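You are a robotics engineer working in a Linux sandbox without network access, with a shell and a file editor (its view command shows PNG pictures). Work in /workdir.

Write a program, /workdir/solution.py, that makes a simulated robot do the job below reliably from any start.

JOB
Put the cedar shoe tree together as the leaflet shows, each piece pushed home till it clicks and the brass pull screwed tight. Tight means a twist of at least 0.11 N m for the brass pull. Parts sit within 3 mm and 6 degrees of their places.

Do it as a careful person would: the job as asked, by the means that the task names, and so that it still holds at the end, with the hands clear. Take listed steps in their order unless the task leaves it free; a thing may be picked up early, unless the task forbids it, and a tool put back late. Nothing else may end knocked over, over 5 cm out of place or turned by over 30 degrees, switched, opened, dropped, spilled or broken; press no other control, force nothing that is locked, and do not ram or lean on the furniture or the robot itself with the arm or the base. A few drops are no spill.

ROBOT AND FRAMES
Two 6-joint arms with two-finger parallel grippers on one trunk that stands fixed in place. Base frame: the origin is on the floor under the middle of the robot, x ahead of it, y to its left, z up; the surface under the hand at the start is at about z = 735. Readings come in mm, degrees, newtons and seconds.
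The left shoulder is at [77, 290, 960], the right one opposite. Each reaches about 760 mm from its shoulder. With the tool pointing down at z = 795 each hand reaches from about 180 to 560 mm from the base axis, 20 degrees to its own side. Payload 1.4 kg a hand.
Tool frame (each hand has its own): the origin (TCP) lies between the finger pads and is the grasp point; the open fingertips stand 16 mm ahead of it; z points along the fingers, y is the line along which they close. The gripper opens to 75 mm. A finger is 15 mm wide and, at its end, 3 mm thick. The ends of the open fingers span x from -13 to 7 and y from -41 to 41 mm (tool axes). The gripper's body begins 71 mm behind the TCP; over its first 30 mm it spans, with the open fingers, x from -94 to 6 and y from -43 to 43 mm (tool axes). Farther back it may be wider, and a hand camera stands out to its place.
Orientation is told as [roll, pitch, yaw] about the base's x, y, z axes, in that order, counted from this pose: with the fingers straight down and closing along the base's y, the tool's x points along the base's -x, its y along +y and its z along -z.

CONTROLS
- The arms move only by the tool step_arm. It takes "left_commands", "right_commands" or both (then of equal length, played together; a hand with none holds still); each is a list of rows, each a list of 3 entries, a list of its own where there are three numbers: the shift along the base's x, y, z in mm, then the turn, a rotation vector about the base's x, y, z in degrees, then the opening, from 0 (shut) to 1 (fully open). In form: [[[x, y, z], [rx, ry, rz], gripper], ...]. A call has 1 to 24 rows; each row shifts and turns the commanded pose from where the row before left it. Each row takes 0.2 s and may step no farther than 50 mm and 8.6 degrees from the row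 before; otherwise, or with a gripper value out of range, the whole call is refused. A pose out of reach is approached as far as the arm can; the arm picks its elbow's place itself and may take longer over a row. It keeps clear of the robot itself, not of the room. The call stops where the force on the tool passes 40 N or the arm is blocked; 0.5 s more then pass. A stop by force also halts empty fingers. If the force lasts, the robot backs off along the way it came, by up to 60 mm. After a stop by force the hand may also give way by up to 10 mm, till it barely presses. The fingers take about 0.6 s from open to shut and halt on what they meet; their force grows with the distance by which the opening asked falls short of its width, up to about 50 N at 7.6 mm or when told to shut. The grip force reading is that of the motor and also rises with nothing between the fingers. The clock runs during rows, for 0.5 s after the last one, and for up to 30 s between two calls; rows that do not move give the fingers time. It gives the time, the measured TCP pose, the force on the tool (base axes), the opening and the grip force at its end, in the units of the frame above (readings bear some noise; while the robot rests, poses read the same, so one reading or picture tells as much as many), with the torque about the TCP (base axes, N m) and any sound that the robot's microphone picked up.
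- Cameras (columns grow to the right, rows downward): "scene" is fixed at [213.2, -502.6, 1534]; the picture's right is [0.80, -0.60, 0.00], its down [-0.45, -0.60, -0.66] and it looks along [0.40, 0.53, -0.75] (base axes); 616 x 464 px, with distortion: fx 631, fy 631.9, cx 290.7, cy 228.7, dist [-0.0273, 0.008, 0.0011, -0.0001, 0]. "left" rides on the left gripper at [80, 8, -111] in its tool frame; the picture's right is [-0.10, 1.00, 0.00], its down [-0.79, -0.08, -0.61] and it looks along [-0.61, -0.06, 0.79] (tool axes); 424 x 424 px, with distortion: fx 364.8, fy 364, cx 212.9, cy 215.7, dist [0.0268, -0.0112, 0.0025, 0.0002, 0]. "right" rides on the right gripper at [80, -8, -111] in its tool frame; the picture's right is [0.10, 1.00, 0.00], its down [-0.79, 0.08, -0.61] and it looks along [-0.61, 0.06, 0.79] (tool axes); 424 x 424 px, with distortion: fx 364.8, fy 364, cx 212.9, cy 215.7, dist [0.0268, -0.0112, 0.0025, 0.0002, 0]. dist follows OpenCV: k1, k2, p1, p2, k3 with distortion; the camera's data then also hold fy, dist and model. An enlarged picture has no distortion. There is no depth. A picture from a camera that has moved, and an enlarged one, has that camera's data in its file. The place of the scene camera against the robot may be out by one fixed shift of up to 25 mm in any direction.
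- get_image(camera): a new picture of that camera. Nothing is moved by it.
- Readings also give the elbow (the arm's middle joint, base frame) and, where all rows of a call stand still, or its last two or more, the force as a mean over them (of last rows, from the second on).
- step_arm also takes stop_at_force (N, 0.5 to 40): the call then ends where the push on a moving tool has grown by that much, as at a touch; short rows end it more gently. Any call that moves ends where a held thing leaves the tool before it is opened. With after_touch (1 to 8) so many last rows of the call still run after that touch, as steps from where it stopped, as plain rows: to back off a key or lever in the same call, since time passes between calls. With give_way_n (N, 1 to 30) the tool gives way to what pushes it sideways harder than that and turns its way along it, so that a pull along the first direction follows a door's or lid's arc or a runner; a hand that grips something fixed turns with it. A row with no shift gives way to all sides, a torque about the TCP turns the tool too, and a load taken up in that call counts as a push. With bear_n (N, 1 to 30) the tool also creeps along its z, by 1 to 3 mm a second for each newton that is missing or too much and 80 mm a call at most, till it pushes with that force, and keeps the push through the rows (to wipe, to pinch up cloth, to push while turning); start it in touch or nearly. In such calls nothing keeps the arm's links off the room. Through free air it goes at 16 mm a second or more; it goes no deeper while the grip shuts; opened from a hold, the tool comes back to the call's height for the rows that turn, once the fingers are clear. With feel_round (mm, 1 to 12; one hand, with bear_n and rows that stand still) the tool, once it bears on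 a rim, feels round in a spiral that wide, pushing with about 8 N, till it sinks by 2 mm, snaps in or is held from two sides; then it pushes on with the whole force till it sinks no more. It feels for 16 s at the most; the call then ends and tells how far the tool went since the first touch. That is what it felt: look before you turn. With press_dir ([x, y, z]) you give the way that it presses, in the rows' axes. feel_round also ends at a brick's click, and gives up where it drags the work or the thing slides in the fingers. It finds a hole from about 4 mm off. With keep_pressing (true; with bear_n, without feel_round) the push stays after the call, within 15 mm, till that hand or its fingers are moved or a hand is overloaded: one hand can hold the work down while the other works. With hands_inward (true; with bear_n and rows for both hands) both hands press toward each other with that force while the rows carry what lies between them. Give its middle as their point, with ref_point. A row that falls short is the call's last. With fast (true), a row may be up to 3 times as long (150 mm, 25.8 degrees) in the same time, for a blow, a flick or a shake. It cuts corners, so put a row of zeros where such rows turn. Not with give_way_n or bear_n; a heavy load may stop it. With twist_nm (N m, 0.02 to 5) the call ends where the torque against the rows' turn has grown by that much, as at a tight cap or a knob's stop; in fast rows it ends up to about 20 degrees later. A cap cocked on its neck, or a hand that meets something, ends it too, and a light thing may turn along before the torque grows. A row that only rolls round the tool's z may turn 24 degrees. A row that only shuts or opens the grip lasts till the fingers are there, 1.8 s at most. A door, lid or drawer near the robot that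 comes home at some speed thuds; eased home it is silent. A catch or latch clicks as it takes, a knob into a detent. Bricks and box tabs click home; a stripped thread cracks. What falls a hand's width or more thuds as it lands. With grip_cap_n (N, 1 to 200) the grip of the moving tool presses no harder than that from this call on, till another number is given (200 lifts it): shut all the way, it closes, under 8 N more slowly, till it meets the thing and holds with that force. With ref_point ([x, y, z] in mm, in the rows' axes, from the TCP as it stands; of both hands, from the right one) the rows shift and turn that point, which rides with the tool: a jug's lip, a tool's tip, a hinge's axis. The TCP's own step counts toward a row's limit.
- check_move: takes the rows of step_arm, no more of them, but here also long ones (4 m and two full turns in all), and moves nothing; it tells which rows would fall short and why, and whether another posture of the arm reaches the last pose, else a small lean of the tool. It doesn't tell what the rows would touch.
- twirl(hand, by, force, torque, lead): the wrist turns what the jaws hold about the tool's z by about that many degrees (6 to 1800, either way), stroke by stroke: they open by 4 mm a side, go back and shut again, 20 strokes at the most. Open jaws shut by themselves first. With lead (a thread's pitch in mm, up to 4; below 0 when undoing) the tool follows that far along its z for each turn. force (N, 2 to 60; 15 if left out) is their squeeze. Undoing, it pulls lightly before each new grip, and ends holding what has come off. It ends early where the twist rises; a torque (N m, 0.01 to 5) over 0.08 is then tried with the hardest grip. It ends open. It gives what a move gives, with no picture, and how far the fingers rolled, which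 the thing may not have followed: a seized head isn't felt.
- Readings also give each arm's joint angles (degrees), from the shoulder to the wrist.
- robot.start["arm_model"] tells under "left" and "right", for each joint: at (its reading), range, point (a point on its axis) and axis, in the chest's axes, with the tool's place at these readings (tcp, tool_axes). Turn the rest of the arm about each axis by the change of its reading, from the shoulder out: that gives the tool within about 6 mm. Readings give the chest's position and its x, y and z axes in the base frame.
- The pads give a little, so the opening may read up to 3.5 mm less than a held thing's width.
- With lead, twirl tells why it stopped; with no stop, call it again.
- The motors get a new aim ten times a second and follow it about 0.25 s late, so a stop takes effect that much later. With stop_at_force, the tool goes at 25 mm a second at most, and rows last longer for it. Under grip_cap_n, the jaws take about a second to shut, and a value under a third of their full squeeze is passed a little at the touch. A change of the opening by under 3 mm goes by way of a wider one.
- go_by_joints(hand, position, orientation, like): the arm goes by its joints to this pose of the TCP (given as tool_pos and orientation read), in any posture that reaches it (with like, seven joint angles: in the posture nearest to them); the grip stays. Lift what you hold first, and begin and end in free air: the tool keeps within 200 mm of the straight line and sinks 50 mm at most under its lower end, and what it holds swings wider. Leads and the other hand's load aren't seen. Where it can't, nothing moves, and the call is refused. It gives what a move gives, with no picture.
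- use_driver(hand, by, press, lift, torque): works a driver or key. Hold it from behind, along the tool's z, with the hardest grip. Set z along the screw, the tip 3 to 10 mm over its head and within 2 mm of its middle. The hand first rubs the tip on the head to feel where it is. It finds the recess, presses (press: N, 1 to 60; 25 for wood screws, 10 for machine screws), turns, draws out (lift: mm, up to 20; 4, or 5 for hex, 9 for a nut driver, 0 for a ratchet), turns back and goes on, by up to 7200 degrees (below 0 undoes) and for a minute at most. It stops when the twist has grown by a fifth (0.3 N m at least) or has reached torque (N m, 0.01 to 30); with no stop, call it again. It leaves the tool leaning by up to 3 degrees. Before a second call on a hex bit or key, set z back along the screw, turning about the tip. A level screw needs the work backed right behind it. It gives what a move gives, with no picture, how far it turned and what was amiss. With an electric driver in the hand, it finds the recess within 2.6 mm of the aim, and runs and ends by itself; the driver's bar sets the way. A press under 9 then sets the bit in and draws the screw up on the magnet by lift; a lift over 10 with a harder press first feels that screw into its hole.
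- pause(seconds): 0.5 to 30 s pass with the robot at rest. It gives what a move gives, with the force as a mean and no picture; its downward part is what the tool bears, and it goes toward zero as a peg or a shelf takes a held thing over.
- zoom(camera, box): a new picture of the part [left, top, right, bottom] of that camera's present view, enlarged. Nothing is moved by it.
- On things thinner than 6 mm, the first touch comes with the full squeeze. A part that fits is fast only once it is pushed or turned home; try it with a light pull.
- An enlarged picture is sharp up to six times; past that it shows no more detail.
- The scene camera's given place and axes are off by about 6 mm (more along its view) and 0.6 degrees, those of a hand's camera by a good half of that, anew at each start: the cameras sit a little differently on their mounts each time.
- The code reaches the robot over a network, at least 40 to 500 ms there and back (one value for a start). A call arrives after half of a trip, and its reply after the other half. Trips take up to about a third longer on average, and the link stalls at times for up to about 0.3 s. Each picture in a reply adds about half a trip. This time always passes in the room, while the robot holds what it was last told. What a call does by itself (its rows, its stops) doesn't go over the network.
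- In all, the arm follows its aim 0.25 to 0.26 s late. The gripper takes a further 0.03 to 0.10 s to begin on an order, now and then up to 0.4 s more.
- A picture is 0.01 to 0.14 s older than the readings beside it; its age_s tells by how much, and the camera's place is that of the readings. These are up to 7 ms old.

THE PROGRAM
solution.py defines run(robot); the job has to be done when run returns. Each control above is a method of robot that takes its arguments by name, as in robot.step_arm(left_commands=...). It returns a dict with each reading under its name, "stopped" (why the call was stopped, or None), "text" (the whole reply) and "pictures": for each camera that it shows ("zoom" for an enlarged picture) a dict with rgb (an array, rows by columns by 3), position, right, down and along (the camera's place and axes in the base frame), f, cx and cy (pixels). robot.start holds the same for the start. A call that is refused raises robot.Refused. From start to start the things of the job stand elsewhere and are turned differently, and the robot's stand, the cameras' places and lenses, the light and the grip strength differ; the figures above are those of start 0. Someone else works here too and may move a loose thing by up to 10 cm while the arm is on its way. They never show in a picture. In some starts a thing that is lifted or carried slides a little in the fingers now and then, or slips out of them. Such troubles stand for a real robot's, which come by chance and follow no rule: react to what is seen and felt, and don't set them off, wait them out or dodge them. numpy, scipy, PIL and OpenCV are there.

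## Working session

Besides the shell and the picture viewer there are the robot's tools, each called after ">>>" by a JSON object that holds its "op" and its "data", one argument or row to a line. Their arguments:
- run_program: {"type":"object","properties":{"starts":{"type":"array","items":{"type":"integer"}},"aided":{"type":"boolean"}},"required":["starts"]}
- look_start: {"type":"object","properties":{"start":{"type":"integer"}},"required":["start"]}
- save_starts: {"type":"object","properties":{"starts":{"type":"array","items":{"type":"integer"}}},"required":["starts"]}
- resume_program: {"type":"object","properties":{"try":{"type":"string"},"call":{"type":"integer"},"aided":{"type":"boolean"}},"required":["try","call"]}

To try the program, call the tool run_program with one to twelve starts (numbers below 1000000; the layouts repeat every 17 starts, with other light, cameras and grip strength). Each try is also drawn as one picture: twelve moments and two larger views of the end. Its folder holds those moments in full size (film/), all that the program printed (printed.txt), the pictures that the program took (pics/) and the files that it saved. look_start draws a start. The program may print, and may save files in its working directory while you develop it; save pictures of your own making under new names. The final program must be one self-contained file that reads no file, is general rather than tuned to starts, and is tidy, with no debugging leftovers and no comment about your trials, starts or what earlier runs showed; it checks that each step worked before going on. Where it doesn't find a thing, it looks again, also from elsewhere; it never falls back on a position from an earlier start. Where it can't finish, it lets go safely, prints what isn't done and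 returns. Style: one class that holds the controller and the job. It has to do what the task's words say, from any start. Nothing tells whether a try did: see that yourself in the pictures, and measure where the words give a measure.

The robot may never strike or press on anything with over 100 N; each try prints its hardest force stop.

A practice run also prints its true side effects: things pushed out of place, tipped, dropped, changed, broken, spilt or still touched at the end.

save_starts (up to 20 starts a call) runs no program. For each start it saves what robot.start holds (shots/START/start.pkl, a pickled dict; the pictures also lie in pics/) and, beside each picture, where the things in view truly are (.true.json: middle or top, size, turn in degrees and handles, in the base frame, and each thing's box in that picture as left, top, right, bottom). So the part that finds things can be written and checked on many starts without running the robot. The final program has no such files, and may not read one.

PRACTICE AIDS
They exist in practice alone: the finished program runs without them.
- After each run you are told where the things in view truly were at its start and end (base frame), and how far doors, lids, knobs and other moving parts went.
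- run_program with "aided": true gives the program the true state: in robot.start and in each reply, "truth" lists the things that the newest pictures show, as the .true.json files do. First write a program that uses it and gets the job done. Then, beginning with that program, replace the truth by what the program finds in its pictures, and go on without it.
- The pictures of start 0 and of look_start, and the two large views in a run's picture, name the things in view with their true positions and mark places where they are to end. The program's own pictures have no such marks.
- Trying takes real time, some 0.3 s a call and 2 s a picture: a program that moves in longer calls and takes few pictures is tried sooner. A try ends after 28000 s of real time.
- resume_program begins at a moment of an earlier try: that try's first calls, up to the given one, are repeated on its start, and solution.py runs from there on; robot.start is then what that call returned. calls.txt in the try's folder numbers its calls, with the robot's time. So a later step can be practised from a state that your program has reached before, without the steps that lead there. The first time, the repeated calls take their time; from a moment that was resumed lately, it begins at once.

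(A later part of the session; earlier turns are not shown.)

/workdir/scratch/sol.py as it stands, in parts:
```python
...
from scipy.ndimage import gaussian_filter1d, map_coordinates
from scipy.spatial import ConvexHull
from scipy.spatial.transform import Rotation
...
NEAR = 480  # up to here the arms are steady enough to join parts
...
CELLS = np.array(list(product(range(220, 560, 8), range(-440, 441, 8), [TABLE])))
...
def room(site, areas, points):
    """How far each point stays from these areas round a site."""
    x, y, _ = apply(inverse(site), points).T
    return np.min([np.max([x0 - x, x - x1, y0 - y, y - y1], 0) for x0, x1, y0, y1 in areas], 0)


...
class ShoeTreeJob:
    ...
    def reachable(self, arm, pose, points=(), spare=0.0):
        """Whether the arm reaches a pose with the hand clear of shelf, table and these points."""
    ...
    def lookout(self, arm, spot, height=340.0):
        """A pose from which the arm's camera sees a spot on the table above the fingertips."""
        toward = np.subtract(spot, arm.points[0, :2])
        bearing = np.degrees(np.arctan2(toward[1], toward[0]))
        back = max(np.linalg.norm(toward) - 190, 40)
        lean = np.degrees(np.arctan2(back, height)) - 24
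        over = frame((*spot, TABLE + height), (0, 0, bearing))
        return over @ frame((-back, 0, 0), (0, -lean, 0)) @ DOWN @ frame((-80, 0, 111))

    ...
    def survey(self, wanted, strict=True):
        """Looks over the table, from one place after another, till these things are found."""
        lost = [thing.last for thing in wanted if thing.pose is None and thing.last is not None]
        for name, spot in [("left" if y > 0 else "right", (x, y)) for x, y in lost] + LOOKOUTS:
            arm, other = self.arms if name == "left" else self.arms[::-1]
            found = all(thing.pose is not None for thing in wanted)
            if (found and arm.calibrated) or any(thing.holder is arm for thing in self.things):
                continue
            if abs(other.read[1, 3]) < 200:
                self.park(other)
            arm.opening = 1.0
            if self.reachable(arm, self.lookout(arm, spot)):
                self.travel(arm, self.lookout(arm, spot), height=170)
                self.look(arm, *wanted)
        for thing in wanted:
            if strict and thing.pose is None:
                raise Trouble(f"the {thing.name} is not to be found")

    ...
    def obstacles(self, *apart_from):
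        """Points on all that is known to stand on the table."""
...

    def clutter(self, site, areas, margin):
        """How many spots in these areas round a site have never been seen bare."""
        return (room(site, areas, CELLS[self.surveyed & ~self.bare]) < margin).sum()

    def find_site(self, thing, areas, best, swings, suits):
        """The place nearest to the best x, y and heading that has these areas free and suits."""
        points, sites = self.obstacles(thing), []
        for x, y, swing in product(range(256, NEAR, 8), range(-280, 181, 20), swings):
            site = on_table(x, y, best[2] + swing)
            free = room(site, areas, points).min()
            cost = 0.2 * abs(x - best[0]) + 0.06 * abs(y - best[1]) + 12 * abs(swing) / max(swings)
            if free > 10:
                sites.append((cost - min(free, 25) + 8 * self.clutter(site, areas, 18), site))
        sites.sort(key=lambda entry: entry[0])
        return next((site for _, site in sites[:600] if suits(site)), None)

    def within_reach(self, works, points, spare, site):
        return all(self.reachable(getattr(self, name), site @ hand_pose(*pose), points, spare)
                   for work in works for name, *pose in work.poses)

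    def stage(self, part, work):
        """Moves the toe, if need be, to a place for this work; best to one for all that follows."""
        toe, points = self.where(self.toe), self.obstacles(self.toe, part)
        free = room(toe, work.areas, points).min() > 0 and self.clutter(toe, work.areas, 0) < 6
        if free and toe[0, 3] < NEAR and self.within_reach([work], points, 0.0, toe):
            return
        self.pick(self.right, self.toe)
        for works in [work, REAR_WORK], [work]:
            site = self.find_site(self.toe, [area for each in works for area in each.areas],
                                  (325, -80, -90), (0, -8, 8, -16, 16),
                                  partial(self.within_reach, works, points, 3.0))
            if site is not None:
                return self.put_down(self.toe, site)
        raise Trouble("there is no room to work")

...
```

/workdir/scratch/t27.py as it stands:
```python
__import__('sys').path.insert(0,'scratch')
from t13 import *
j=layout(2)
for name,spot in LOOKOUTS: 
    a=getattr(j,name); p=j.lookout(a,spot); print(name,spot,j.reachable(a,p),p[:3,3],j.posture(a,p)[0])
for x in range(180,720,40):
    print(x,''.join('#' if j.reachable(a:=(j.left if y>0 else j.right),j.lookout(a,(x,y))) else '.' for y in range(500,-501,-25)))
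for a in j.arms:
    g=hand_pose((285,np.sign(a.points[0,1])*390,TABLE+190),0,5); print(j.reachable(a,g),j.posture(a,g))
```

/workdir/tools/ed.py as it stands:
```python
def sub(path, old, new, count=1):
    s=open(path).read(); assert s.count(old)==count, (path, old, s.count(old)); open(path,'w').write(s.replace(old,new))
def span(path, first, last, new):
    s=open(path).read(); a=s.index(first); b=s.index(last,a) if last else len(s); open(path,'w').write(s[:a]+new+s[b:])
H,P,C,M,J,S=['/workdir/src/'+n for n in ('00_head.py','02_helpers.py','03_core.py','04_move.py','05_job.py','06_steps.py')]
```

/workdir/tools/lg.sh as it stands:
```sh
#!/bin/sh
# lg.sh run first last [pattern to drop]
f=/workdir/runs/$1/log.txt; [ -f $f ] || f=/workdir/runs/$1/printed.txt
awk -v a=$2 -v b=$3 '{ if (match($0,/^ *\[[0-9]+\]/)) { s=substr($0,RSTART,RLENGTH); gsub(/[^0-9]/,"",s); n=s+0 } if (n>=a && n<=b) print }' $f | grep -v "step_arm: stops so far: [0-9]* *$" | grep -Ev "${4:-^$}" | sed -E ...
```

```bash
cd /workdir && cat > scratch/e2.py <<'E'
import sys; sys.path.insert(0,'tools')
from ed import *
span(J,'    def clutter(','    def find_site','''    def clutter(self):
        """Spots of the table that have never been seen bare, though nothing known is there."""
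        spots = CELLS[self.surveyed & ~self.bare]
        return spots[KDTree(self.obstacles()[:, :2]).query(spots[:, :2])[0] > 16]

''')
sub(J,'''        points, sites = self.obstacles(thing), []
''','''        points, clutter, sites = self.obstacles(thing), self.clutter(), []
''')
sub(J,'''            if free > 10:
                sites.append((cost - min(free, 25) + 8 * self.clutter(site, areas, 18), site))
''','''            if free > 10:
                cost += np.clip(40 - room(site, areas, clutter), 0, 40).sum() / 4
                sites.append((cost - min(free, 25), site))
''')
sub(J,'''        free = room(toe, work.areas, points).min() > 0 and self.clutter(toe, work.areas, 0) < 6
        if free and toe[0, 3] < NEAR and self.within_reach([work], points, 0.0, toe):
''','''        if (toe[0, 3] < NEAR and room(toe, work.areas, points).min() > 0
                and (room(toe, work.areas, self.clutter()) < 10).sum() < 6
                and self.within_reach([work], points, 0.0, toe)):
''')
sub(H,'from scipy.spatial import ConvexHull','from scipy.spatial import ConvexHull, KDTree')
sub(J,'- 190, 40)','- 190, 60)')
sub(J,'self.reachable(arm, self.lookout(arm, spot))','self.reachable(arm, self.lookout(arm, spot), spare=-5.0)')
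E
python3 scratch/e2.py; sed -i 's/j.reachable(a,p)/j.reachable(a,p,spare=-5)/; s/j.lookout(a,(x,y)))/j.lookout(a,(x,y)),spare=-5)/' scratch/t27.py; python3 scratch/t13.py | cut -c1-200; python3 scratch/t27.py | sed -n 9,20p
```

```text
0 r:toe (296,-80,-90) r:side l:first l:second l:heel[-8,0,2] r:brass (384,160,40) l:brass -120..50 0.8
1 r:toe (328,180,-90) r:side l:first l:second l:heel r:brass (432,100,-10) l:brass -120..50 1.4
2 r:toe (328,-80,-90) r:side l:first l:second l:heel r:brass (416,20,20) l:brass -120..50 0.7
3 r:toe (304,-100,-90) r:side l:first l:second l:heel r:brass (416,-20,40) l:brass -120..50 0.7
4 r:toe (328,-80,-90) r:side l:first[-4,0,1] l:second l:heel r:brass (408,60,20) l:brass -120..50 0.7
5 r:toe (304,180,-90) r:side l:first l:second l:heel r:brass (408,120,-10) l:brass -120..50 2.3
6 r:toe (320,-140,-98) r:side[4,0,11] l:first[-2,0,-6] l:second[-2,0,-6] l:heel r:brass (416,0,20) l:brass -120..50 1.9
7 r:toe[4,0,-1] (312,-100,-90) r:side[3,0,12] l:first l:second l:heel[-1,0,-6] r:brass (408,120,20) l:brass -120..50 1.0
8 r:toe[4,0,-1] (328,-80,-90) r:side[4,0,11] l:first[-15,0,5] l:second[-8,0,3] l:heel[-8,0,2] r:brass (432,0,20) l:brass -120..50 1.3
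9 r:toe (304,40,-90) r:side l:first l:second l:heel r:brass (400,-60,60) l:brass -120..50 0.8
10 r:toe (328,160,-90) r:side l:first l:second l:heel r:brass (432,20,20) l:brass -120..50 0.6
11 r:toe[4,0,-1] (328,-80,-90) r:side l:first l:second l:heel r:brass (400,80,50) l:brass -120..50 0.7
12 r:toe (312,-80,-90) r:side l:first l:second l:heel r:brass (400,100,40) l:brass -120..50 0.7
13 r:toe (328,-80,-90) r:side[1,0,6] l:first[-4,0,1] l:second l:heel r:brass (408,60,20) l:brass -120..50 0.9
14 r:toe (296,-80,-90) r:side l:first l:second l:heel r:brass (408,140,20) l:brass -120..50 0.7
15 r:toe (328,180,-90) r:side l:first l:second l:heel[-11,1,-9] r:brass (448,60,20) l:brass -120..50 1.2
16 r:toe (320,160,-90) r:side l:first l:second l:heel r:brass (432,120,20) l:brass -120..50 0.7
right (350, -300) True [ 314.6 -300.   954.4] [ 0.  13.1 97.6 76.9 90.  -0. ]
left (450, 260) True [341.2 271.2 974.1] [ 5.8  5.6 99.2 68.5 90.   0. ]
left (290, 260) True [280.9 261.6 948. ] [  9.9  12.5 102.1  79.4  90.    0. ]
left (270, 90) True [241.8 118.3 955.6] [45.  12.5 97.7 76.4 90.   0. ]
right (270, -100) True [ 244.4 -124.4  954.4] [43.6 13.1 97.6 76.9 90.  -0. ]
180 #########################################
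220 #########################################
260 #########################################
300 #########################################
340 #########################################
380 #########################################
420 #########################################
```

```bash
cd /workdir && tools/build.sh src/dev.py src/xf.py && python3 -c "import ast;ast.parse(open('solution.py').read())" && rm -rf scratch/src_027 && cp -r src scratch/src_027 && df -h /workdir | tail -1 && du -sh runs
```

```text
/dev/vda        252G  3.9G   78G   5% /
2.5G	runs
```

>>> {"op": "run_program", "data": {
  "starts": [5,18,25,30,17,21,26,29,31,49,50,44],
  "aided": true
}}

```text
start 5: the program ran to its end; ended at 927 s after 493 calls; force stops 0; side effects: none; picture: runs/027_start5/film.png
truly, at the start (base frame, mm): cedar toe block middle [549.0, -149.0, 761.0], turned -168.0 degrees; cedar side wing middle [474.0, -129.0, 759.0], turned -44.0 degrees; brass tube middle [373.0, -9.0, 753.0], turned -147.0 degrees; brass tube middle [407.0, 13.0, 753.0], turned -147.0 degrees; cedar heel block middle [516.0, 119.0, 760.0], turned 22.0 degrees; brass pull middle [450.0, -330.0, 749.0], turned -148.0 degrees; pivot pin middle [430.0, 228.0, 759.0], turned 180.0 degrees; tube rest middle [391.0, 3.0, 744.0], turned -57.0 degrees; last pin middle [430.0, 280.0, 773.0], turned 180.0 degrees; pin block middle [430.0, 280.0, 749.0], turned -90.0 degrees; pivot pin middle [430.0, 332.0, 759.0], turned 180.0 degrees; knurled nut middle [505.0, 275.0, 744.0], turned 180.0 degrees; height ring middle [505.0, 335.0, 741.0], turned 180.0 degrees; tie bar middle [567.0, 275.0, 740.0], turned -88.0 degrees
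truly, at the end (base frame, mm): cedar toe block middle [297.0, -78.0, 761.0], turned -8.0 degrees; cedar side wing middle [256.0, -69.0, 759.0], turned -27.0 degrees; brass tube middle [292.0, 17.0, 749.0], turned 176.0 degrees; brass tube middle [292.0, 17.0, 771.0], turned 176.0 degrees; cedar heel block middle [292.0, 82.0, 760.0], turned 178.0 degrees; brass pull middle [292.0, 74.0, 800.0], turned -102.0 degrees; pivot pin middle [430.0, 332.0, 759.0], turned 180.0 degrees; last pin middle [430.0, 280.0, 773.0], turned 180.0 degrees; pin block middle [430.0, 280.0, 749.0], turned -90.0 degrees; pivot pin middle [430.0, 228.0, 759.0], turned 180.0 degrees; height ring middle [505.0, 335.0, 741.0], turned 180.0 degrees; knurled nut middle [505.0, 275.0, 744.0], turned 180.0 degrees; tie bar middle [567.0, 275.0, 740.0], turned -88.0 degrees; clamp arm middle [498.0, 646.0, 748.0], turned -93.0 degrees; tube rest middle [392.0, 4.0, 744.0], turned -57.0 degrees
Trouble with the side wing: the side wing does not go onto its pins.
Trouble with the side wing: the side wing does not go onto its pins.
The shoe tree is put together.
[493] CHECKPOINT end t 927.1

start 18: the program ran to its end; ended at 698 s after 380 calls; force stops 0; side effects: none; picture: runs/027_start18/film.png
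truly, at the start (base frame, mm): cedar toe block middle [549.0, -149.0, 761.0], turned -168.0 degrees; cedar side wing middle [458.0, -49.0, 759.0], turned -23.0 degrees; brass tube middle [347.0, -9.0, 753.0], turned 175.0 degrees; brass tube middle [387.0, -12.0, 753.0], turned 175.0 degrees; cedar heel block middle [467.0, 130.0, 760.0], turned -11.0 degrees; brass pull middle [566.0, -312.0, 749.0], turned -77.0 degrees; tube rest middle [367.0, -11.0, 744.0], turned -95.0 degrees; last pin middle [430.0, 280.0, 773.0], turned 180.0 degrees; pin block middle [430.0, 280.0, 749.0], turned -90.0 degrees; pivot pin middle [430.0, 332.0, 759.0], turned 180.0 degrees; height ring middle [505.0, 335.0, 741.0], turned 180.0 degrees; tie bar middle [567.0, 275.0, 740.0], turned -88.0 degrees; shoe tree leaflet middle [743.0, -60.0, 868.0], turned -79.0 degrees
truly, at the end (base frame, mm): cedar toe block middle [342.0, 128.0, 761.0], turned -2.0 degrees; cedar side wing middle [300.0, 135.0, 759.0], turned 2.0 degrees; brass tube middle [331.0, 223.0, 771.0], turned 0.0 degrees; brass tube middle [331.0, 223.0, 749.0], turned 180.0 degrees; cedar heel block middle [327.0, 288.0, 760.0], turned -179.0 degrees; brass pull middle [328.0, 280.0, 800.0], turned -26.0 degrees; pivot pin middle [430.0, 332.0, 759.0], turned 180.0 degrees; last pin middle [430.0, 280.0, 773.0], turned 180.0 degrees; pin block middle [430.0, 280.0, 749.0], turned -90.0 degrees; pivot pin middle [430.0, 228.0, 759.0], turned 180.0 degrees; height ring middle [505.0, 335.0, 741.0], turned 180.0 degrees; knurled nut middle [505.0, 275.0, 744.0], turned 180.0 degrees; tie bar middle [567.0, 275.0, 740.0], turned -88.0 degrees; clamp arm middle [498.0, 646.0, 748.0], turned -93.0 degrees; tube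 rest middle [369.0, -11.0, 744.0], turned -95.0 degrees
The shoe tree is put together.
[380] CHECKPOINT end t 697.9

start 25: the program ran to its end; ended at 624 s after 357 calls; force stops 0; side effects: none; picture: runs/027_start25/film.png
truly, at the start (base frame, mm): cedar toe block middle [599.0, -249.0, 761.0], turned -168.0 degrees; cedar side wing middle [512.0, -284.0, 759.0], turned -27.0 degrees; brass tube middle [478.0, -103.0, 753.0], turned 163.0 degrees; brass tube middle [517.0, -115.0, 753.0], turned 163.0 degrees; cedar heel block middle [538.0, 35.0, 760.0], turned -14.0 degrees; brass pull middle [515.0, -396.0, 749.0], turned 22.0 degrees; pivot pin middle [480.0, 128.0, 759.0], turned 180.0 degrees; pin block middle [480.0, 180.0, 749.0], turned -90.0 degrees; tube rest middle [498.0, -109.0, 744.0], turned -107.0 degrees; knurled nut middle [555.0, 175.0, 744.0], turned 180.0 degrees; tie bar middle [617.0, 175.0, 740.0], turned -88.0 degrees
truly, at the end (base frame, mm): cedar toe block middle [331.0, -143.0, 761.0], turned -17.0 degrees; cedar side wing middle [290.0, -136.0, 760.0], turned -15.0 degrees; brass tube middle [321.0, -48.0, 771.0], turned 0.0 degrees; cedar heel block middle [318.0, 17.0, 760.0], turned -174.0 degrees; brass pull middle [370.0, -390.0, 746.0], turned -98.0 degrees; tube rest middle [523.0, -143.0, 744.0], turned -107.0 degrees; pivot pin middle [480.0, 232.0, 759.0], turned 180.0 degrees; last pin middle [480.0, 180.0, 773.0], turned 180.0 degrees; pin block middle [480.0, 180.0, 749.0], turned -90.0 degrees; clamp arm middle [548.0, 546.0, 748.0], turned -93.0 degrees; height ring middle [555.0, 235.0, 741.0], turned 180.0 degrees; clamp arm middle [548.0, 643.0, 748.0], turned -87.0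 degrees; tie bar middle [617.0, 175.0, 740.0], turned -88.0 degrees
the toe block is not where it should be.
Trouble with the second tube: the left hand fell 14 mm short of its goal.
Trouble with the second tube: the left hand fell 7 mm short of its goal.
Trouble with the left hand: the left hand fell 20 mm short of its goal.
Trouble with the second tube: the left hand fell 9 mm short of its goal.
Trouble with the left hand: the left hand fell 20 mm short of its goal.
Trouble with the brass pull: the brass pull has slipped out of the fingers.
RuntimeError: the brass pull has slipped out of the fingers
    if (s.robot.last['t'] > 800 or s.mishaps > 5) and among(s.pull, s.things): raise ValueError('dev limit')
ValueError: dev limit
[357] CHECKPOINT end t 624.4

start 30: the program ran to its end; ended at 699 s after 393 calls; force stops 0; side effects: none; picture: runs/027_start30/film.png
truly, at the start (base frame, mm): cedar toe block middle [549.0, -199.0, 761.0], turned -168.0 degrees; cedar side wing middle [462.0, -225.0, 759.0], turned -17.0 degrees; brass tube middle [504.0, -35.0, 753.0], turned -166.0 degrees; brass tube middle [543.0, -26.0, 753.0], turned -166.0 degrees; cedar heel block middle [480.0, 98.0, 760.0], turned 8.0 degrees; brass pull middle [445.0, -105.0, 749.0], turned 64.0 degrees; pivot pin middle [430.0, 282.0, 759.0], turned 180.0 degrees; last pin middle [430.0, 230.0, 773.0], turned 180.0 degrees; pin block middle [430.0, 230.0, 749.0], turned -90.0 degrees; clamp arm middle [498.0, 596.0, 748.0], turned -93.0 degrees; height ring middle [505.0, 285.0, 741.0], turned 180.0 degrees; pivot pin middle [430.0, 178.0, 759.0], turned 180.0 degrees; knurled nut middle [505.0, 225.0, 744.0], turned 180.0 degrees; clamp arm middle [498.0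, 693.0, 748.0], turned -87.0 degrees; tie bar middle [567.0, 225.0, 740.0], turned -88.0 degrees
truly, at the end (base frame, mm): cedar toe block middle [333.0, -133.0, 761.0], turned -11.0 degrees; cedar side wing middle [293.0, -121.0, 759.0], turned 33.0 degrees; brass tube middle [335.0, -38.0, 771.0], turned 172.0 degrees; brass tube middle [335.0, -38.0, 749.0], turned -7.0 degrees; cedar heel block middle [341.0, 27.0, 760.0], turned 174.0 degrees; brass pull middle [340.0, 20.0, 800.0], turned 138.0 degrees; pivot pin middle [430.0, 282.0, 759.0], turned 180.0 degrees; last pin middle [430.0, 230.0, 773.0], turned 180.0 degrees; pin block middle [430.0, 230.0, 749.0], turned -90.0 degrees; pivot pin middle [430.0, 178.0, 759.0], turned 180.0 degrees; height ring middle [505.0, 285.0, 741.0], turned 180.0 degrees; knurled nut middle [505.0, 225.0, 744.0], turned 180.0 degrees; clamp arm middle [498.0, 596.0, 748.0], turned -93.0 degrees; tie bar middle [567.0, 225.0, 740.0], turned -88.0 degrees; clamp arm middle [498.0, 693.0, 748.0], turned -87.0 degrees
The shoe tree is put together.
[393] CHECKPOINT end t 698.9

start 17: the program ran to its end; ended at 941 s after 653 calls; force stops 0; side effects: wt toe is still touched; wt knob is still touched; picture: runs/027_start17/film.png
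truly, at the start (base frame, mm): cedar toe block middle [549.0, -99.0, 761.0], turned -168.0 degrees; cedar side wing middle [471.0, -115.0, 759.0], turned -71.0 degrees; brass tube middle [393.0, 44.0, 753.0], turned 148.0 degrees; brass tube middle [427.0, 23.0, 753.0], turned 148.0 degrees; cedar heel block middle [561.0, 118.0, 760.0], turned -3.0 degrees; brass pull middle [377.0, -89.0, 749.0], turned -12.0 degrees; pivot pin middle [430.0, 278.0, 759.0], turned 180.0 degrees; last pin middle [430.0, 330.0, 773.0], turned 180.0 degrees; pin block middle [430.0, 330.0, 749.0], turned -90.0 degrees; tube rest middle [410.0, 33.0, 744.0], turned -122.0 degrees; pivot pin middle [430.0, 382.0, 759.0], turned 180.0 degrees; knurled nut middle [505.0, 325.0, 744.0], turned 180.0 degrees; height ring middle [505.0, 385.0, 741.0], turned 180.0 degrees; tie bar middle [567.0, 325.0, 740.0], turned -88.0 degrees
truly, at the end (base frame, mm): cedar toe block middle [309.0, -146.0, 761.0], turned -98.0 degrees; cedar side wing middle [268.0, -140.0, 759.0], turned -123.0 degrees; brass tube middle [296.0, -51.0, 749.0], turned -179.0 degrees; brass tube middle [296.0, -51.0, 771.0], turned -179.0 degrees; cedar heel block middle [291.0, 14.0, 760.0], turned -166.0 degrees; brass pull middle [292.0, 2.0, 822.0], turned 66.0 degrees; tube rest middle [410.0, 33.0, 744.0], turned -122.0 degrees; last pin middle [430.0, 330.0, 773.0], turned 180.0 degrees; pin block middle [430.0, 330.0, 749.0], turned -90.0 degrees; knurled nut middle [505.0, 325.0, 744.0], turned 180.0 degrees; pivot pin middle [430.0, 382.0, 759.0], turned 180.0 degrees; tie bar middle [567.0, 325.0, 740.0], turned -88.0 degrees; height ring middle [505.0, 385.0, 741.0], turned 180.0 degrees
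t of its goal.
Trouble with the right hand: the right hand fell 26 mm short of its goal.
Trouble with the side wing: the right hand fell 268 mm short of its goal.
Trouble with the side wing: the side wing does not go onto its pins.
Trouble with the second tube: the right arm was stopped (stopped in row 3 (right hand): the held thing left th
Trouble with the heel block: the left hand fell 8 mm short of its goal.
Trouble with the brass pull: the brass pull does not go onto its stud.
RuntimeError: the brass pull does not go onto its stud
    if (s.robot.last['t'] > 800 or s.mishaps > 5) and among(s.pull, s.things): raise ValueError('dev limit')
ValueError: dev limit
[653] CHECKPOINT end t 940.8

start 21: the program ran to its end; ended at 695 s after 376 calls; force stops 0; side effects: none; picture: runs/027_start21/film.png
truly, at the start (base frame, mm): cedar toe block middle [549.0, -99.0, 761.0], turned -168.0 degrees; cedar side wing middle [452.0, -161.0, 759.0], turned -59.0 degrees; brass tube middle [525.0, 75.0, 753.0], turned 173.0 degrees; brass tube middle [565.0, 70.0, 753.0], turned 173.0 degrees; cedar heel block middle [444.0, 153.0, 760.0], turned -12.0 degrees; brass pull middle [631.0, -109.0, 749.0], turned 40.0 degrees; pivot pin middle [430.0, 278.0, 759.0], turned 180.0 degrees; last pin middle [430.0, 330.0, 773.0], turned 180.0 degrees; pin block middle [430.0, 330.0, 749.0], turned -90.0 degrees; tube rest middle [545.0, 72.0, 744.0], turned -97.0 degrees; knurled nut middle [505.0, 325.0, 744.0], turned 180.0 degrees; tie bar middle [567.0, 325.0, 740.0], turned -88.0 degrees
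truly, at the end (base frame, mm): cedar toe block middle [392.0, -113.0, 761.0], turned -161.0 degrees; cedar side wing middle [350.0, -113.0, 759.0], turned -155.0 degrees; brass tube middle [365.0, -22.0, 749.0], turned -171.0 degrees; brass tube middle [365.0, -22.0, 771.0], turned 10.0 degrees; cedar heel block middle [351.0, 42.0, 760.0], turned 5.0 degrees; brass pull middle [353.0, 35.0, 800.0], turned 119.0 degrees; pivot pin middle [430.0, 382.0, 759.0], turned 180.0 degrees; last pin middle [430.0, 330.0, 773.0], turned 180.0 degrees; pin block middle [430.0, 330.0, 749.0], turned -90.0 degrees; pivot pin middle [430.0, 278.0, 759.0], turned 180.0 degrees; height ring middle [505.0, 385.0, 741.0], turned 180.0 degrees; knurled nut middle [505.0, 325.0, 744.0], turned 180.0 degrees; tie bar middle [567.0, 325.0, 740.0], turned -88.0 degrees; clamp arm middle [498.0, 696.0, 748.0], turned -93.0 degrees
The shoe tree is put together.
[376] CHECKPOINT end t 695.4

start 26: the program ran to its end; ended at 707 s after 360 calls; force stops 0; side effects: none; picture: runs/027_start26/film.png
truly, at the start (base frame, mm): cedar toe block middle [499.0, -99.0, 761.0], turned -168.0 degrees; cedar side wing middle [434.0, -178.0, 759.0], turned -53.0 degrees; brass tube middle [399.0, 62.0, 753.0], turned 172.0 degrees; brass tube middle [438.0, 56.0, 753.0], turned 172.0 degrees; cedar heel block middle [443.0, 183.0, 760.0], turned 26.0 degrees; brass pull middle [334.0, -120.0, 749.0], turned 51.0 degrees; pivot pin middle [380.0, 278.0, 759.0], turned -180.0 degrees; tube rest middle [419.0, 59.0, 744.0], turned -98.0 degrees; pin block middle [380.0, 330.0, 749.0], turned -90.0 degrees; knurled nut middle [455.0, 325.0, 744.0], turned -180.0 degrees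; tie bar middle [517.0, 325.0, 740.0], turned -88.0 degrees
truly, at the end (base frame, mm): cedar toe block middle [326.0, -17.0, 761.0], turned -11.0 degrees; cedar side wing middle [286.0, -6.0, 759.0], turned 44.0 degrees; brass tube middle [325.0, 78.0, 771.0], turned 174.0 degrees; brass tube middle [325.0, 78.0, 749.0], turned 174.0 degrees; cedar heel block middle [328.0, 143.0, 760.0], turned 176.0 degrees; brass pull middle [328.0, 136.0, 800.0], turned 126.0 degrees; pin block middle [380.0, 330.0, 749.0], turned -90.0 degrees; pivot pin middle [380.0, 278.0, 759.0], turned -180.0 degrees; knurled nut middle [455.0, 325.0, 744.0], turned -180.0 degrees; tie bar middle [517.0, 325.0, 740.0], turned -88.0 degrees; tube rest middle [416.0, 60.0, 744.0], turned -98.0 degrees
The shoe tree is put together.
[360] CHECKPOINT end t 706.6

start 29: the program ran to its end; ended at 681 s after 361 calls; force stops 0; side effects: none; picture: runs/027_start29/film.png
truly, at the start (base frame, mm): cedar toe block middle [549.0, -149.0, 761.0], turned -168.0 degrees; cedar side wing middle [492.0, -238.0, 759.0], turned -47.0 degrees; brass tube middle [498.0, 22.0, 753.0], turned -149.0 degrees; brass tube middle [532.0, 42.0, 753.0], turned -149.0 degrees; cedar heel block middle [558.0, 143.0, 760.0], turned 27.0 degrees; brass pull middle [393.0, -201.0, 749.0], turned -79.0 degrees; pivot pin middle [430.0, 228.0, 759.0], turned 180.0 degrees; last pin middle [430.0, 280.0, 773.0], turned 180.0 degrees; pin block middle [430.0, 280.0, 749.0], turned -90.0 degrees; tube rest middle [515.0, 32.0, 744.0], turned -59.0 degrees; pivot pin middle [430.0, 332.0, 759.0], turned 180.0 degrees; knurled nut middle [505.0, 275.0, 744.0], turned 180.0 degrees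; height ring middle [505.0, 335.0, 741.0], turned 180.0 degrees
truly, at the end (base frame, mm): cedar toe block middle [341.0, -101.0, 761.0], turned -170.0 degrees; cedar side wing middle [300.0, -94.0, 759.0], turned -176.0 degrees; brass tube middle [331.0, -7.0, 749.0], turned 179.0 degrees; brass tube middle [331.0, -7.0, 771.0], turned 179.0 degrees; cedar heel block middle [328.0, 59.0, 760.0], turned -5.0 degrees; brass pull middle [329.0, 51.0, 800.0], turned -1.0 degrees; pin block middle [430.0, 280.0, 749.0], turned -90.0 degrees; height ring middle [505.0, 335.0, 741.0], turned 180.0 degrees; knurled nut middle [505.0, 275.0, 744.0], turned 180.0 degrees; tie bar middle [567.0, 275.0, 740.0], turned -88.0 degrees; clamp arm middle [498.0, 646.0, 748.0], turned -93.0 degrees
The shoe tree is put together.
[361] CHECKPOINT end t 681.0

start 31: the program ran to its end; ended at 865 s after 454 calls; force stops 0; side effects: none; picture: runs/027_start31/film.png
truly, at the start (base frame, mm): cedar toe block middle [549.0, -99.0, 761.0], turned -168.0 degrees; cedar side wing middle [440.0, -141.0, 759.0], turned -48.0 degrees; brass tube middle [399.0, 17.0, 753.0], turned -158.0 degrees; brass tube middle [436.0, 32.0, 753.0], turned -158.0 degrees; cedar heel block middle [531.0, 190.0, 760.0], turned 25.0 degrees; brass pull middle [514.0, 4.0, 749.0], turned -18.0 degrees; tube rest middle [418.0, 24.0, 744.0], turned -68.0 degrees; pivot pin middle [430.0, 278.0, 759.0], turned 180.0 degrees; last pin middle [430.0, 330.0, 773.0], turned 180.0 degrees; pin block middle [430.0, 330.0, 749.0], turned -90.0 degrees; pivot pin middle [430.0, 382.0, 759.0], turned 180.0 degrees; knurled nut middle [505.0, 325.0, 744.0], turned 180.0 degrees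; tie bar middle [567.0, 325.0, 740.0], turned -88.0 degrees; height ring middle [505.0, 385.0, 741.0], turned 180.0 degrees
truly, at the end (base frame, mm): cedar toe block middle [321.0, -128.0, 761.0], turned 176.0 degrees; cedar side wing middle [279.0, -120.0, 759.0], turned -146.0 degrees; brass tube middle [312.0, -34.0, 771.0], turned 178.0 degrees; brass tube middle [312.0, -34.0, 749.0], turned 178.0 degrees; cedar heel block middle [311.0, 32.0, 760.0], turned -7.0 degrees; brass pull middle [311.0, 24.0, 800.0], turned 59.0 degrees; pivot pin middle [430.0, 382.0, 759.0], turned 180.0 degrees; last pin middle [430.0, 330.0, 773.0], turned 180.0 degrees; pin block middle [430.0, 330.0, 749.0], turned -90.0 degrees; pivot pin middle [430.0, 278.0, 759.0], turned 180.0 degrees; height ring middle [505.0, 385.0, 741.0], turned 180.0 degrees; knurled nut middle [505.0, 325.0, 744.0], turned 180.0 degrees; tie bar middle [567.0, 325.0, 740.0], turned -88.0 degrees; clamp arm middle [498.0, 696.0, 748.0], turned -93.0 degrees
Trouble with the side wing: the toe block is not where it should be.
The shoe tree is put together.
[454] CHECKPOINT end t 864.6

start 49: the program ran to its end; ended at 711 s after 405 calls; force stops 0; side effects: none; picture: runs/027_start49/film.png
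truly, at the start (base frame, mm): cedar toe block middle [549.0, -149.0, 761.0], turned -168.0 degrees; cedar side wing middle [462.0, -71.0, 759.0], turned -41.0 degrees; brass tube middle [336.0, -28.0, 753.0], turned -175.0 degrees; brass tube middle [376.0, -25.0, 753.0], turned -175.0 degrees; cedar heel block middle [575.0, 136.0, 760.0], turned -16.0 degrees; brass pull middle [581.0, -57.0, 749.0], turned -134.0 degrees; tube rest middle [356.0, -26.0, 744.0], turned -85.0 degrees; pivot pin middle [430.0, 228.0, 759.0], turned 180.0 degrees; last pin middle [430.0, 280.0, 773.0], turned 180.0 degrees; pin block middle [430.0, 280.0, 749.0], turned -90.0 degrees; pivot pin middle [430.0, 332.0, 759.0], turned 180.0 degrees; knurled nut middle [505.0, 275.0, 744.0], turned 180.0 degrees; height ring middle [505.0, 335.0, 741.0], turned 180.0 degrees; tie bar middle [567.0, 275.0, 740.0], turned -88.0 degrees
truly, at the end (base frame, mm): cedar toe block middle [340.0, 128.0, 761.0], turned -3.0 degrees; cedar side wing middle [299.0, 135.0, 759.0], turned -1.0 degrees; brass tube middle [330.0, 222.0, 771.0], turned 0.0 degrees; brass tube middle [330.0, 222.0, 749.0], turned 179.0 degrees; cedar heel block middle [327.0, 288.0, 760.0], turned -179.0 degrees; brass pull middle [327.0, 280.0, 800.0], turned -55.0 degrees; pivot pin middle [430.0, 332.0, 759.0], turned 180.0 degrees; last pin middle [430.0, 280.0, 773.0], turned 180.0 degrees; pin block middle [430.0, 280.0, 749.0], turned -90.0 degrees; pivot pin middle [430.0, 228.0, 759.0], turned 180.0 degrees; height ring middle [505.0, 335.0, 741.0], turned 180.0 degrees; knurled nut middle [505.0, 275.0, 744.0], turned 180.0 degrees; tie bar middle [567.0, 275.0, 740.0], turned -88.0 degrees; clamp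 arm middle [498.0, 646.0, 748.0], turned -93.0 degrees; tube rest middle [353.0, -27.0, 744.0], turned -84.0 degrees
The shoe tree is put together.
[405] CHECKPOINT end t 711.3

start 50: the program ran to its end; ended at 730 s after 364 calls; force stops 0; side effects: none; picture: runs/027_start50/film.png
truly, at the start (base frame, mm): cedar toe block middle [549.0, -149.0, 761.0], turned -168.0 degrees; cedar side wing middle [448.0, -260.0, 759.0], turned -27.0 degrees; brass tube middle [375.0, -38.0, 753.0], turned -164.0 degrees; brass tube middle [413.0, -26.0, 753.0], turned -164.0 degrees; cedar heel block middle [494.0, 70.0, 760.0], turned 15.0 degrees; brass pull middle [666.0, -281.0, 749.0], turned 138.0 degrees; tube rest middle [394.0, -32.0, 744.0], turned -74.0 degrees; pivot pin middle [430.0, 228.0, 759.0], turned 180.0 degrees; last pin middle [430.0, 280.0, 773.0], turned 180.0 degrees; pin block middle [430.0, 280.0, 749.0], turned -90.0 degrees; pivot pin middle [430.0, 332.0, 759.0], turned 180.0 degrees; height ring middle [505.0, 335.0, 741.0], turned 180.0 degrees; tie bar middle [567.0, 275.0, 740.0], turned -88.0 degrees
truly, at the end (base frame, mm): cedar toe block middle [357.0, 124.0, 761.0], turned -6.0 degrees; cedar side wing middle [316.0, 132.0, 759.0], turned -12.0 degrees; brass tube middle [349.0, 219.0, 749.0], turned 178.0 degrees; brass tube middle [349.0, 219.0, 771.0], turned 178.0 degrees; cedar heel block middle [347.0, 284.0, 760.0], turned -180.0 degrees; brass pull middle [347.0, 276.0, 800.0], turned -174.0 degrees; pivot pin middle [430.0, 332.0, 759.0], turned 180.0 degrees; last pin middle [430.0, 280.0, 773.0], turned 180.0 degrees; pin block middle [430.0, 280.0, 749.0], turned -90.0 degrees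; pivot pin middle [430.0, 228.0, 759.0], turned 180.0 degrees; height ring middle [505.0, 335.0, 741.0], turned 180.0 degrees; knurled nut middle [505.0, 275.0, 744.0], turned 180.0 degrees; tie bar middle [567.0, 275.0, 740.0], turned -88.0 degrees; tube rest middle [396.0, -32.0, 744.0], turned -73.0 degrees
The shoe tree is put together.
[364] CHECKPOINT end t 730.3

start 44: the program ran to its end; ended at 678 s after 369 calls; force stops 0; side effects: none; picture: runs/027_start44/film.png
truly, at the start (base frame, mm): cedar toe block middle [549.0, -149.0, 761.0], turned -168.0 degrees; cedar side wing middle [430.0, -150.0, 759.0], turned -50.0 degrees; brass tube middle [321.0, -60.0, 753.0], turned -173.0 degrees; brass tube middle [361.0, -55.0, 753.0], turned -173.0 degrees; cedar heel block middle [493.0, 116.0, 760.0], turned -10.0 degrees; brass pull middle [561.0, -300.0, 749.0], turned -40.0 degrees; last pin middle [430.0, 280.0, 773.0], turned 180.0 degrees; tube rest middle [341.0, -57.0, 744.0], turned -83.0 degrees; pin block middle [430.0, 280.0, 749.0], turned -90.0 degrees; pivot pin middle [430.0, 332.0, 759.0], turned 180.0 degrees; height ring middle [505.0, 335.0, 741.0], turned 180.0 degrees; tie bar middle [567.0, 275.0, 740.0], turned -88.0 degrees
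truly, at the end (base frame, mm): cedar toe block middle [352.0, 103.0, 761.0], turned -6.0 degrees; cedar side wing middle [310.0, 110.0, 759.0], turned 22.0 degrees; brass tube middle [342.0, 198.0, 771.0], turned 1.0 degrees; brass tube middle [342.0, 198.0, 749.0], turned 0.0 degrees; cedar heel block middle [340.0, 263.0, 760.0], turned -179.0 degrees; brass pull middle [340.0, 255.0, 800.0], turned 38.0 degrees; pivot pin middle [430.0, 332.0, 759.0], turned 180.0 degrees; last pin middle [430.0, 280.0, 773.0], turned 180.0 degrees; pin block middle [430.0, 280.0, 749.0], turned -90.0 degrees; pivot pin middle [430.0, 228.0, 759.0], turned 180.0 degrees; height ring middle [505.0, 335.0, 741.0], turned 180.0 degrees; knurled nut middle [505.0, 275.0, 744.0], turned 180.0 degrees; tie bar middle [567.0, 275.0, 740.0], turned -88.0 degrees; clamp arm middle [498.0, 646.0, 748.0], turned -93.0 degrees; tube rest middle [339.0, -60.0, 744.0], turned -84.0 degrees; clamp arm middle [498.0, 743.0, 748.0], turned -87.0 degrees
The shoe tree is put together.
[369] CHECKPOINT end t 678.2
```

```bash
cd /workdir && for s in 5 25 17 31; do echo == $s; grep -n "^Trouble\|RECOVER\|CHECKPOINT" runs/027_start$s/log.txt | cut -c1-200; done
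```

```text
== 5
22:[5] CHECKPOINT side_wing t 11.8
107:Trouble with the side wing: the side wing does not go onto its pins.
108:[61] RECOVER
190:Trouble with the side wing: the side wing does not go onto its pins.
191:[116] RECOVER
269:[162] CHECKPOINT first_tube t 274.8
355:[225] CHECKPOINT second_tube t 383.6
413:[271] CHECKPOINT heel_block t 457.9
463:[316] CHECKPOINT brass_pull t 533.6
662:[492] RECOVER
665:[493] CHECKPOINT end t 927.1
== 25
29:[8] CHECKPOINT side_wing t 18.9
135:[83] CHECKPOINT first_tube t 144.5
148:Trouble with the first tube: the left hand fell 19 mm short of its goal.
149:[92] RECOVER
182:Trouble with the first tube: the toe block is not where it should be.
183:[113] RECOVER
259:[177] CHECKPOINT second_tube t 321.8
270:Trouble with the second tube: the left hand fell 14 mm short of its goal.
271:[189] RECOVER
288:Trouble with the second tube: the left hand fell 7 mm short of its goal.
289:[212] RECOVER
295:Trouble with the left hand: the left hand fell 20 mm short of its goal.
307:Trouble with the second tube: the left hand fell 9 mm short of its goal.
308:[230] RECOVER
314:Trouble with the left hand: the left hand fell 20 mm short of its goal.
376:[287] CHECKPOINT heel_block t 513.9
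442:[346] CHECKPOINT brass_pull t 604.3
455:Trouble with the brass pull: the brass pull has slipped out of the fingers.
456:[357] RECOVER
516:[357] CHECKPOINT end t 624.4
== 17
18:[5] CHECKPOINT side_wing t 10.7
33:Trouble with the side wing: the right hand fell 19 mm short of its goal.
34:[18] RECOVER
40:Trouble with the right hand: the right hand fell 26 mm short of its goal.
61:Trouble with the side wing: the right hand fell 268 mm short of its goal.
62:[46] RECOVER
179:Trouble with the side wing: the side wing does not go onto its pins.
180:[144] RECOVER
262:[196] CHECKPOINT first_tube t 298.9
353:[257] CHECKPOINT second_tube t 392.9
444:Trouble with the second tube: the right arm was stopped (stopped in row 3 (right hand): the held thing left the tool; the commanded pose is now the measured one).
445:[318] RECOVER
453:[326] CHECKPOINT heel_block t 495.5
463:Trouble with the heel block: the left hand fell 8 mm short of its goal.
464:[340] RECOVER
549:[423] CHECKPOINT brass_pull t 657.3
735:Trouble with the brass pull: the brass pull does not go onto its stud.
736:[653] RECOVER
770:[653] CHECKPOINT end t 940.8
== 31
17:[5] CHECKPOINT side_wing t 11.8
84:Trouble with the side wing: the toe block is not where it should be.
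85:[50] RECOVER
171:[105] CHECKPOINT first_tube t 184.6
281:[180] CHECKPOINT second_tube t 319.3
340:[225] CHECKPOINT heel_block t 394.3
406:[280] CHECKPOINT brass_pull t 486.8
605:[453] RECOVER
608:[454] CHECKPOINT end t 864.6
```

```bash
cd /workdir && W=170 tools/lg.sh 027_start17 0 75 "track .* (heel|brass|tube)"
```

```text
[1] move left to [283.6 390. 940.9] miss [-0.7 0.3 -0.4 0.2 0.3 0.1]
[2] move right to [342.1 -221.3 984.9] miss [-0.4 -1.3 -0.8 -0.3 0.2 0.]
[3] track right fingers: True q=[0.84, 0.84] shown=0.67 n=110 [3. 1.2 -1.6 -0. 0. -0.] 
[3] detect right toe block: True (array([536.6, -40.3, 735.]), -86) vs truth [4.9 1.8 0.] 
[3] detect right side wing: True (array([519.3, -73.4, 735.]), -109) vs truth [5.7 2.3 0.] 
[3] detect right heel block: True (array([543.5, 97.5, 735.]), -114) vs truth [-3.4 7.6 0.] 
[3] detect right first tube: True (array([431.1, 35.3, 739.5]), -120) 
[3] detect right brass pull: True (array([378.8, -87.7, 735.]), 0) 
[4] move left to [318.3 157.9 986.8] miss [-0.4 -0.4 -0.2 0. 0.3 -0.1]
[5] track left fingers: True q=[0.76, 0.76] shown=0.67 n=110 [-2.7 0.1 0.5 0.1 0. -0.1] 
[5] track left toe block: True q=[0.94] shown=0.55 n=52 [0.6 -16.8 -21.9 -2.2 1.8 -3.4] vs truth [9.5 1.1 0.] 
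[5] track left side wing: True q=[1.0] shown=0.67 n=62 [0.4 -1.6 1.8 -0.7 -1. 0.1] vs truth [13.8 0.8 0.] 
[5] detect left first tube: True (array([407.8, 41.7, 753.]), -122) 
[5] detect left second tube: True (array([441.5, 19.9, 753.]), -122) 
[5] CHECKPOINT side_wing t 10.7
[5] wing misfit [35.9 -19. 0. 0. 0. -22.3]
[5] PICK right toe block
[6] move left to [283.6 390. 940.9] miss [-0.5 0.5 0.2 0.1 -0. -0.1]
[8] move right to [562.5 -147.8 834.6] miss [1.1 1.5 1.4 0.1 -0.4 0.]
[9] track right toe block: True q=[0.85] shown=1.00 n=234 [-8. -1.9 4.9 -0.7 -0.8 -0.3] vs truth [18.1 -0.4 0.] 
[9] track right side wing: True q=[0.87] shown=0.88 n=199 [0.2 0.1 -0.3 0.3 0.3 0.4] vs truth [16.9 -0.4 0.] 
[10] move right to [563.7 -103.5 806.8] miss [2.2 1.2 8.4 0.7 -0.4 0.3]
[12] track right toe block: True q=[0.97] shown=0.74 n=181 [-3. 4.4 2. 0.6 0.4 -0.1] vs truth [17.4 2.2 0.] 
[13] move right to [567.5 -100.9 802.2] miss [-2.8 0.1 -5.8 0.3 0.8 0.4]
[15] move right to [567.2 -82.2 755.8] miss [3.2 2.7 1.1 0.4 -0.7 0.1]
[16] move right to [567.2 -82.2 755.8] miss [9.4 1.9 13.5 0.8 -2.2 -0.]
Trouble with the side wing: the right hand fell 19 mm short of its goal.
[18] RECOVER
[19] gap right 85.0 -> 75.0 force 0.2
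[20] move right to [575. -103.1 826.8] miss [8.2 1.4 15.2 0.7 -2.5 -0.3]
[22] move right to [575. -103.1 826.8] miss [-3.5 0.6 -8.2 -0.4 1. 0.4]
[24] move right to [571.6 -138.9 841.3] miss [-4.5 -2.2 -23. -1. 3.1 -0.2]
[28] move right to [283.6 -390. 940.9] miss [-9.7 -1.2 -23.8 2.4 0.7 -1.]
Trouble with the right hand: the right hand fell 26 mm short of its goal.
[29] wing misfit [36.9 -19.2 0. 0. 0. -21.5]
[29] PICK right toe block
[30] move right to [561.4 -141. 834.3] miss [-9.2 -3.4 -26.8 -1. 2.9 -0.4]
[32] move right to [561.4 -141. 834.3] miss [0.8 1.2 1.4 0.2 -0.1 0.4]
[33] track right toe block: True q=[0.26, 0.88] shown=1.00 n=240 [-0.5 20.5 -0.8 0.6 0.4 -7.7] vs truth [8. 3.3 0.] 
[33] track right side wing: True q=[0.81] shown=0.81 n=186 [4.5 -11.7 0.9 -0.7 -0.9 1.4] vs truth [20.6 0.9 0.] 
[34] move right to [576.9 -102.4 806.7] miss [0. 1. -0.5 0. 0.3 0.3]
[35] track right toe block: True q=[0.98] shown=0.77 n=187 [-1.9 0.2 0.4 0.1 0.2 -0.1] vs truth [19.4 1.6 0.] 
[36] move right to [577.1 -99.4 802.] miss [1.2 0.8 1. 0.3 -0.3 0.2]
[37] move right to [582.5 -81.2 755.8] miss [2.5 3.2 5.7 0.1 -0.8 0.1]
[39] move right to [582.5 -81.2 755.8] miss [1.6 0.3 0.4 0.2 -0.6 -0.]
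[40] move right to [582.5 -81.2 755.8] miss [0.8 1. 1.2 -0. -0.2 0.1]
[41] gap right 0 -> 51.2 force 38.9
[42] track right toe block held: True q=[0.88] shown=0.67 n=154 [-1.4 1.5 1.3 -1.4 1.6 -1.6] vs truth [19.3 1.9 -0.6] 
[42] PUT toe block [304. -80. 735.] -90
 [43] step_arm: right hand out of reach, approached as far as the arm can: row 5 (row 5: the arm can't take that pose from this posture; short by 11.0 mm and 0.0 degrees)
[44] move right to [314.8 -122.3 828.7] miss [266.3 40.8 -11.6 1.2 -2.7 -8.6]
Trouble with the side wing: the right hand fell 268 mm short of its goal.
[46] RECOVER
[47] track right toe block held: True q=[0.78, 0.85] shown=0.71 n=162 [0.9 -1. 0.4 -2.6 -1.2 0.8] vs truth [22.8 3.8 1.2] 
[47] PUT toe block [577.1 -37.2 735.] -97
[48] move right to [582.3 -80.1 811.8] miss [1. 1.7 -3.3 0.2 -0.6 -0.2]
[49] move right to [582.3 -80.1 811.8] miss [-1.3 -1.1 0.1 -0. -0.1 -0.]
[50] track right toe block held: True q=[0.72, 0.86] shown=0.71 n=161 [0.5 1. 0.1 -0. -0.2 -1.3] vs truth [22.3 3. -1.2] 
[50] track right side wing: True q=[0.87] shown=0.24 n=67 [-2.3 1.2 -1.3 0.1 0.3 -0.] vs truth [20.6 1.2 0.] 
[51] move right to [582.3 -79.5 766.9] miss [-5.1 -1.9 -2. -0.7 0.6 0.]
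[54] track right toe block held: True q=[0.94] shown=0.65 n=149 [-0.1 0.1 0.1 0.2 0.4 -0.] vs truth [17.7 0.9 -1.9] 
[54] track right side wing: True q=[0.97] shown=0.19 n=56 [1.5 -3.2 -2.1 -0.5 -0.4 0.1] vs truth [20.8 1.1 0.] 
[55] move right to [582.3 -79.4 755.] miss [0.2 0.8 5.7 0.2 -0.4 0.1]
[56] gap right 66.9 -> 67.0 force 0.1
[57] move right to [578.4 -99.7 818.2] miss [3. 1. 5.3 0.1 -0.9 -0.2]
[59] move right to [576.5 -134.8 846.6] miss [2.5 2.1 4.3 0.4 -0.3 -0.2]
[61] track right toe block: True q=[0.97] shown=0.80 n=201 [4.4 -1. -0.1 -0.1 -0.1 0.6] vs truth [19. -0.7 0.] 
[61] track right side wing: True q=[0.85] shown=0.53 n=131 [3.6 -0.1 -0.3 -0.1 -0.3 -0.1] vs truth [20.9 1. 0.] 
[63] move right to [283.6 -390. 940.9] miss [3.6 2.4 13.5 -0.7 -0.1 0.4]
[64] wing misfit [44.1 -36.6 0. 0. 0. -15.2]
[64] PICK right toe block
[66] move right to [572. -137.9 834.3] miss [0.9 -4.6 0.1 0.3 0.1 -0.2]
[67] track right toe block: True q=[0.79, 0.79] shown=1.00 n=236 [-2. -1.9 0.2 -0. -0.1 0.3] vs truth [20.5 1.8 0.] 
[67] track right side wing: True q=[0.81] shown=0.60 n=139 [-0.1 0.1 -0.3 -0.1 0. -0.1] vs truth [20.9 1. 0.] 
[68] move right to [577.8 -100.1 806.7] miss [0.4 -3.6 -3.2 0.5 0.1 0.1]
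[69] track right toe block: True q=[0.97] shown=0.80 n=192 [0.4 0.8 0.4 0.1 0. -0.1] vs truth [20.5 1.9 0.] 
[69] track right side wing: True q=[0.8] shown=0.34 n=88 [-0.3 -0.1 -0.1 0. 0. 0.] vs truth [20.8 1.1 0.] 
[70] move right to [578.2 -98.3 802.] miss [1.7 -2.7 1.4 0.6 0. 0.4]
[71] move right to [583.4 -80. 755.8] miss [0.7 -2.1 1. 0.6 -0.3 0.1]
[72] move right to [583.4 -80. 755.8] miss [0.2 -1. 1.3 0.6 -0.2 0.1]
[73] move right to [583.4 -80. 755.8] miss [0.5 0.5 3.5 -0.2 -0.3 -0.1]
[74] gap right 0 -> 51.5 force 36.1
[75] track right toe block held: True q=[0.86] shown=0.67 n=155 [-3.1 1.1 1.6 -1.3 2. -1.1] vs truth [18.9 4.3 -1.1] 
[75] PUT toe block [304. -80. 735.] -90
```

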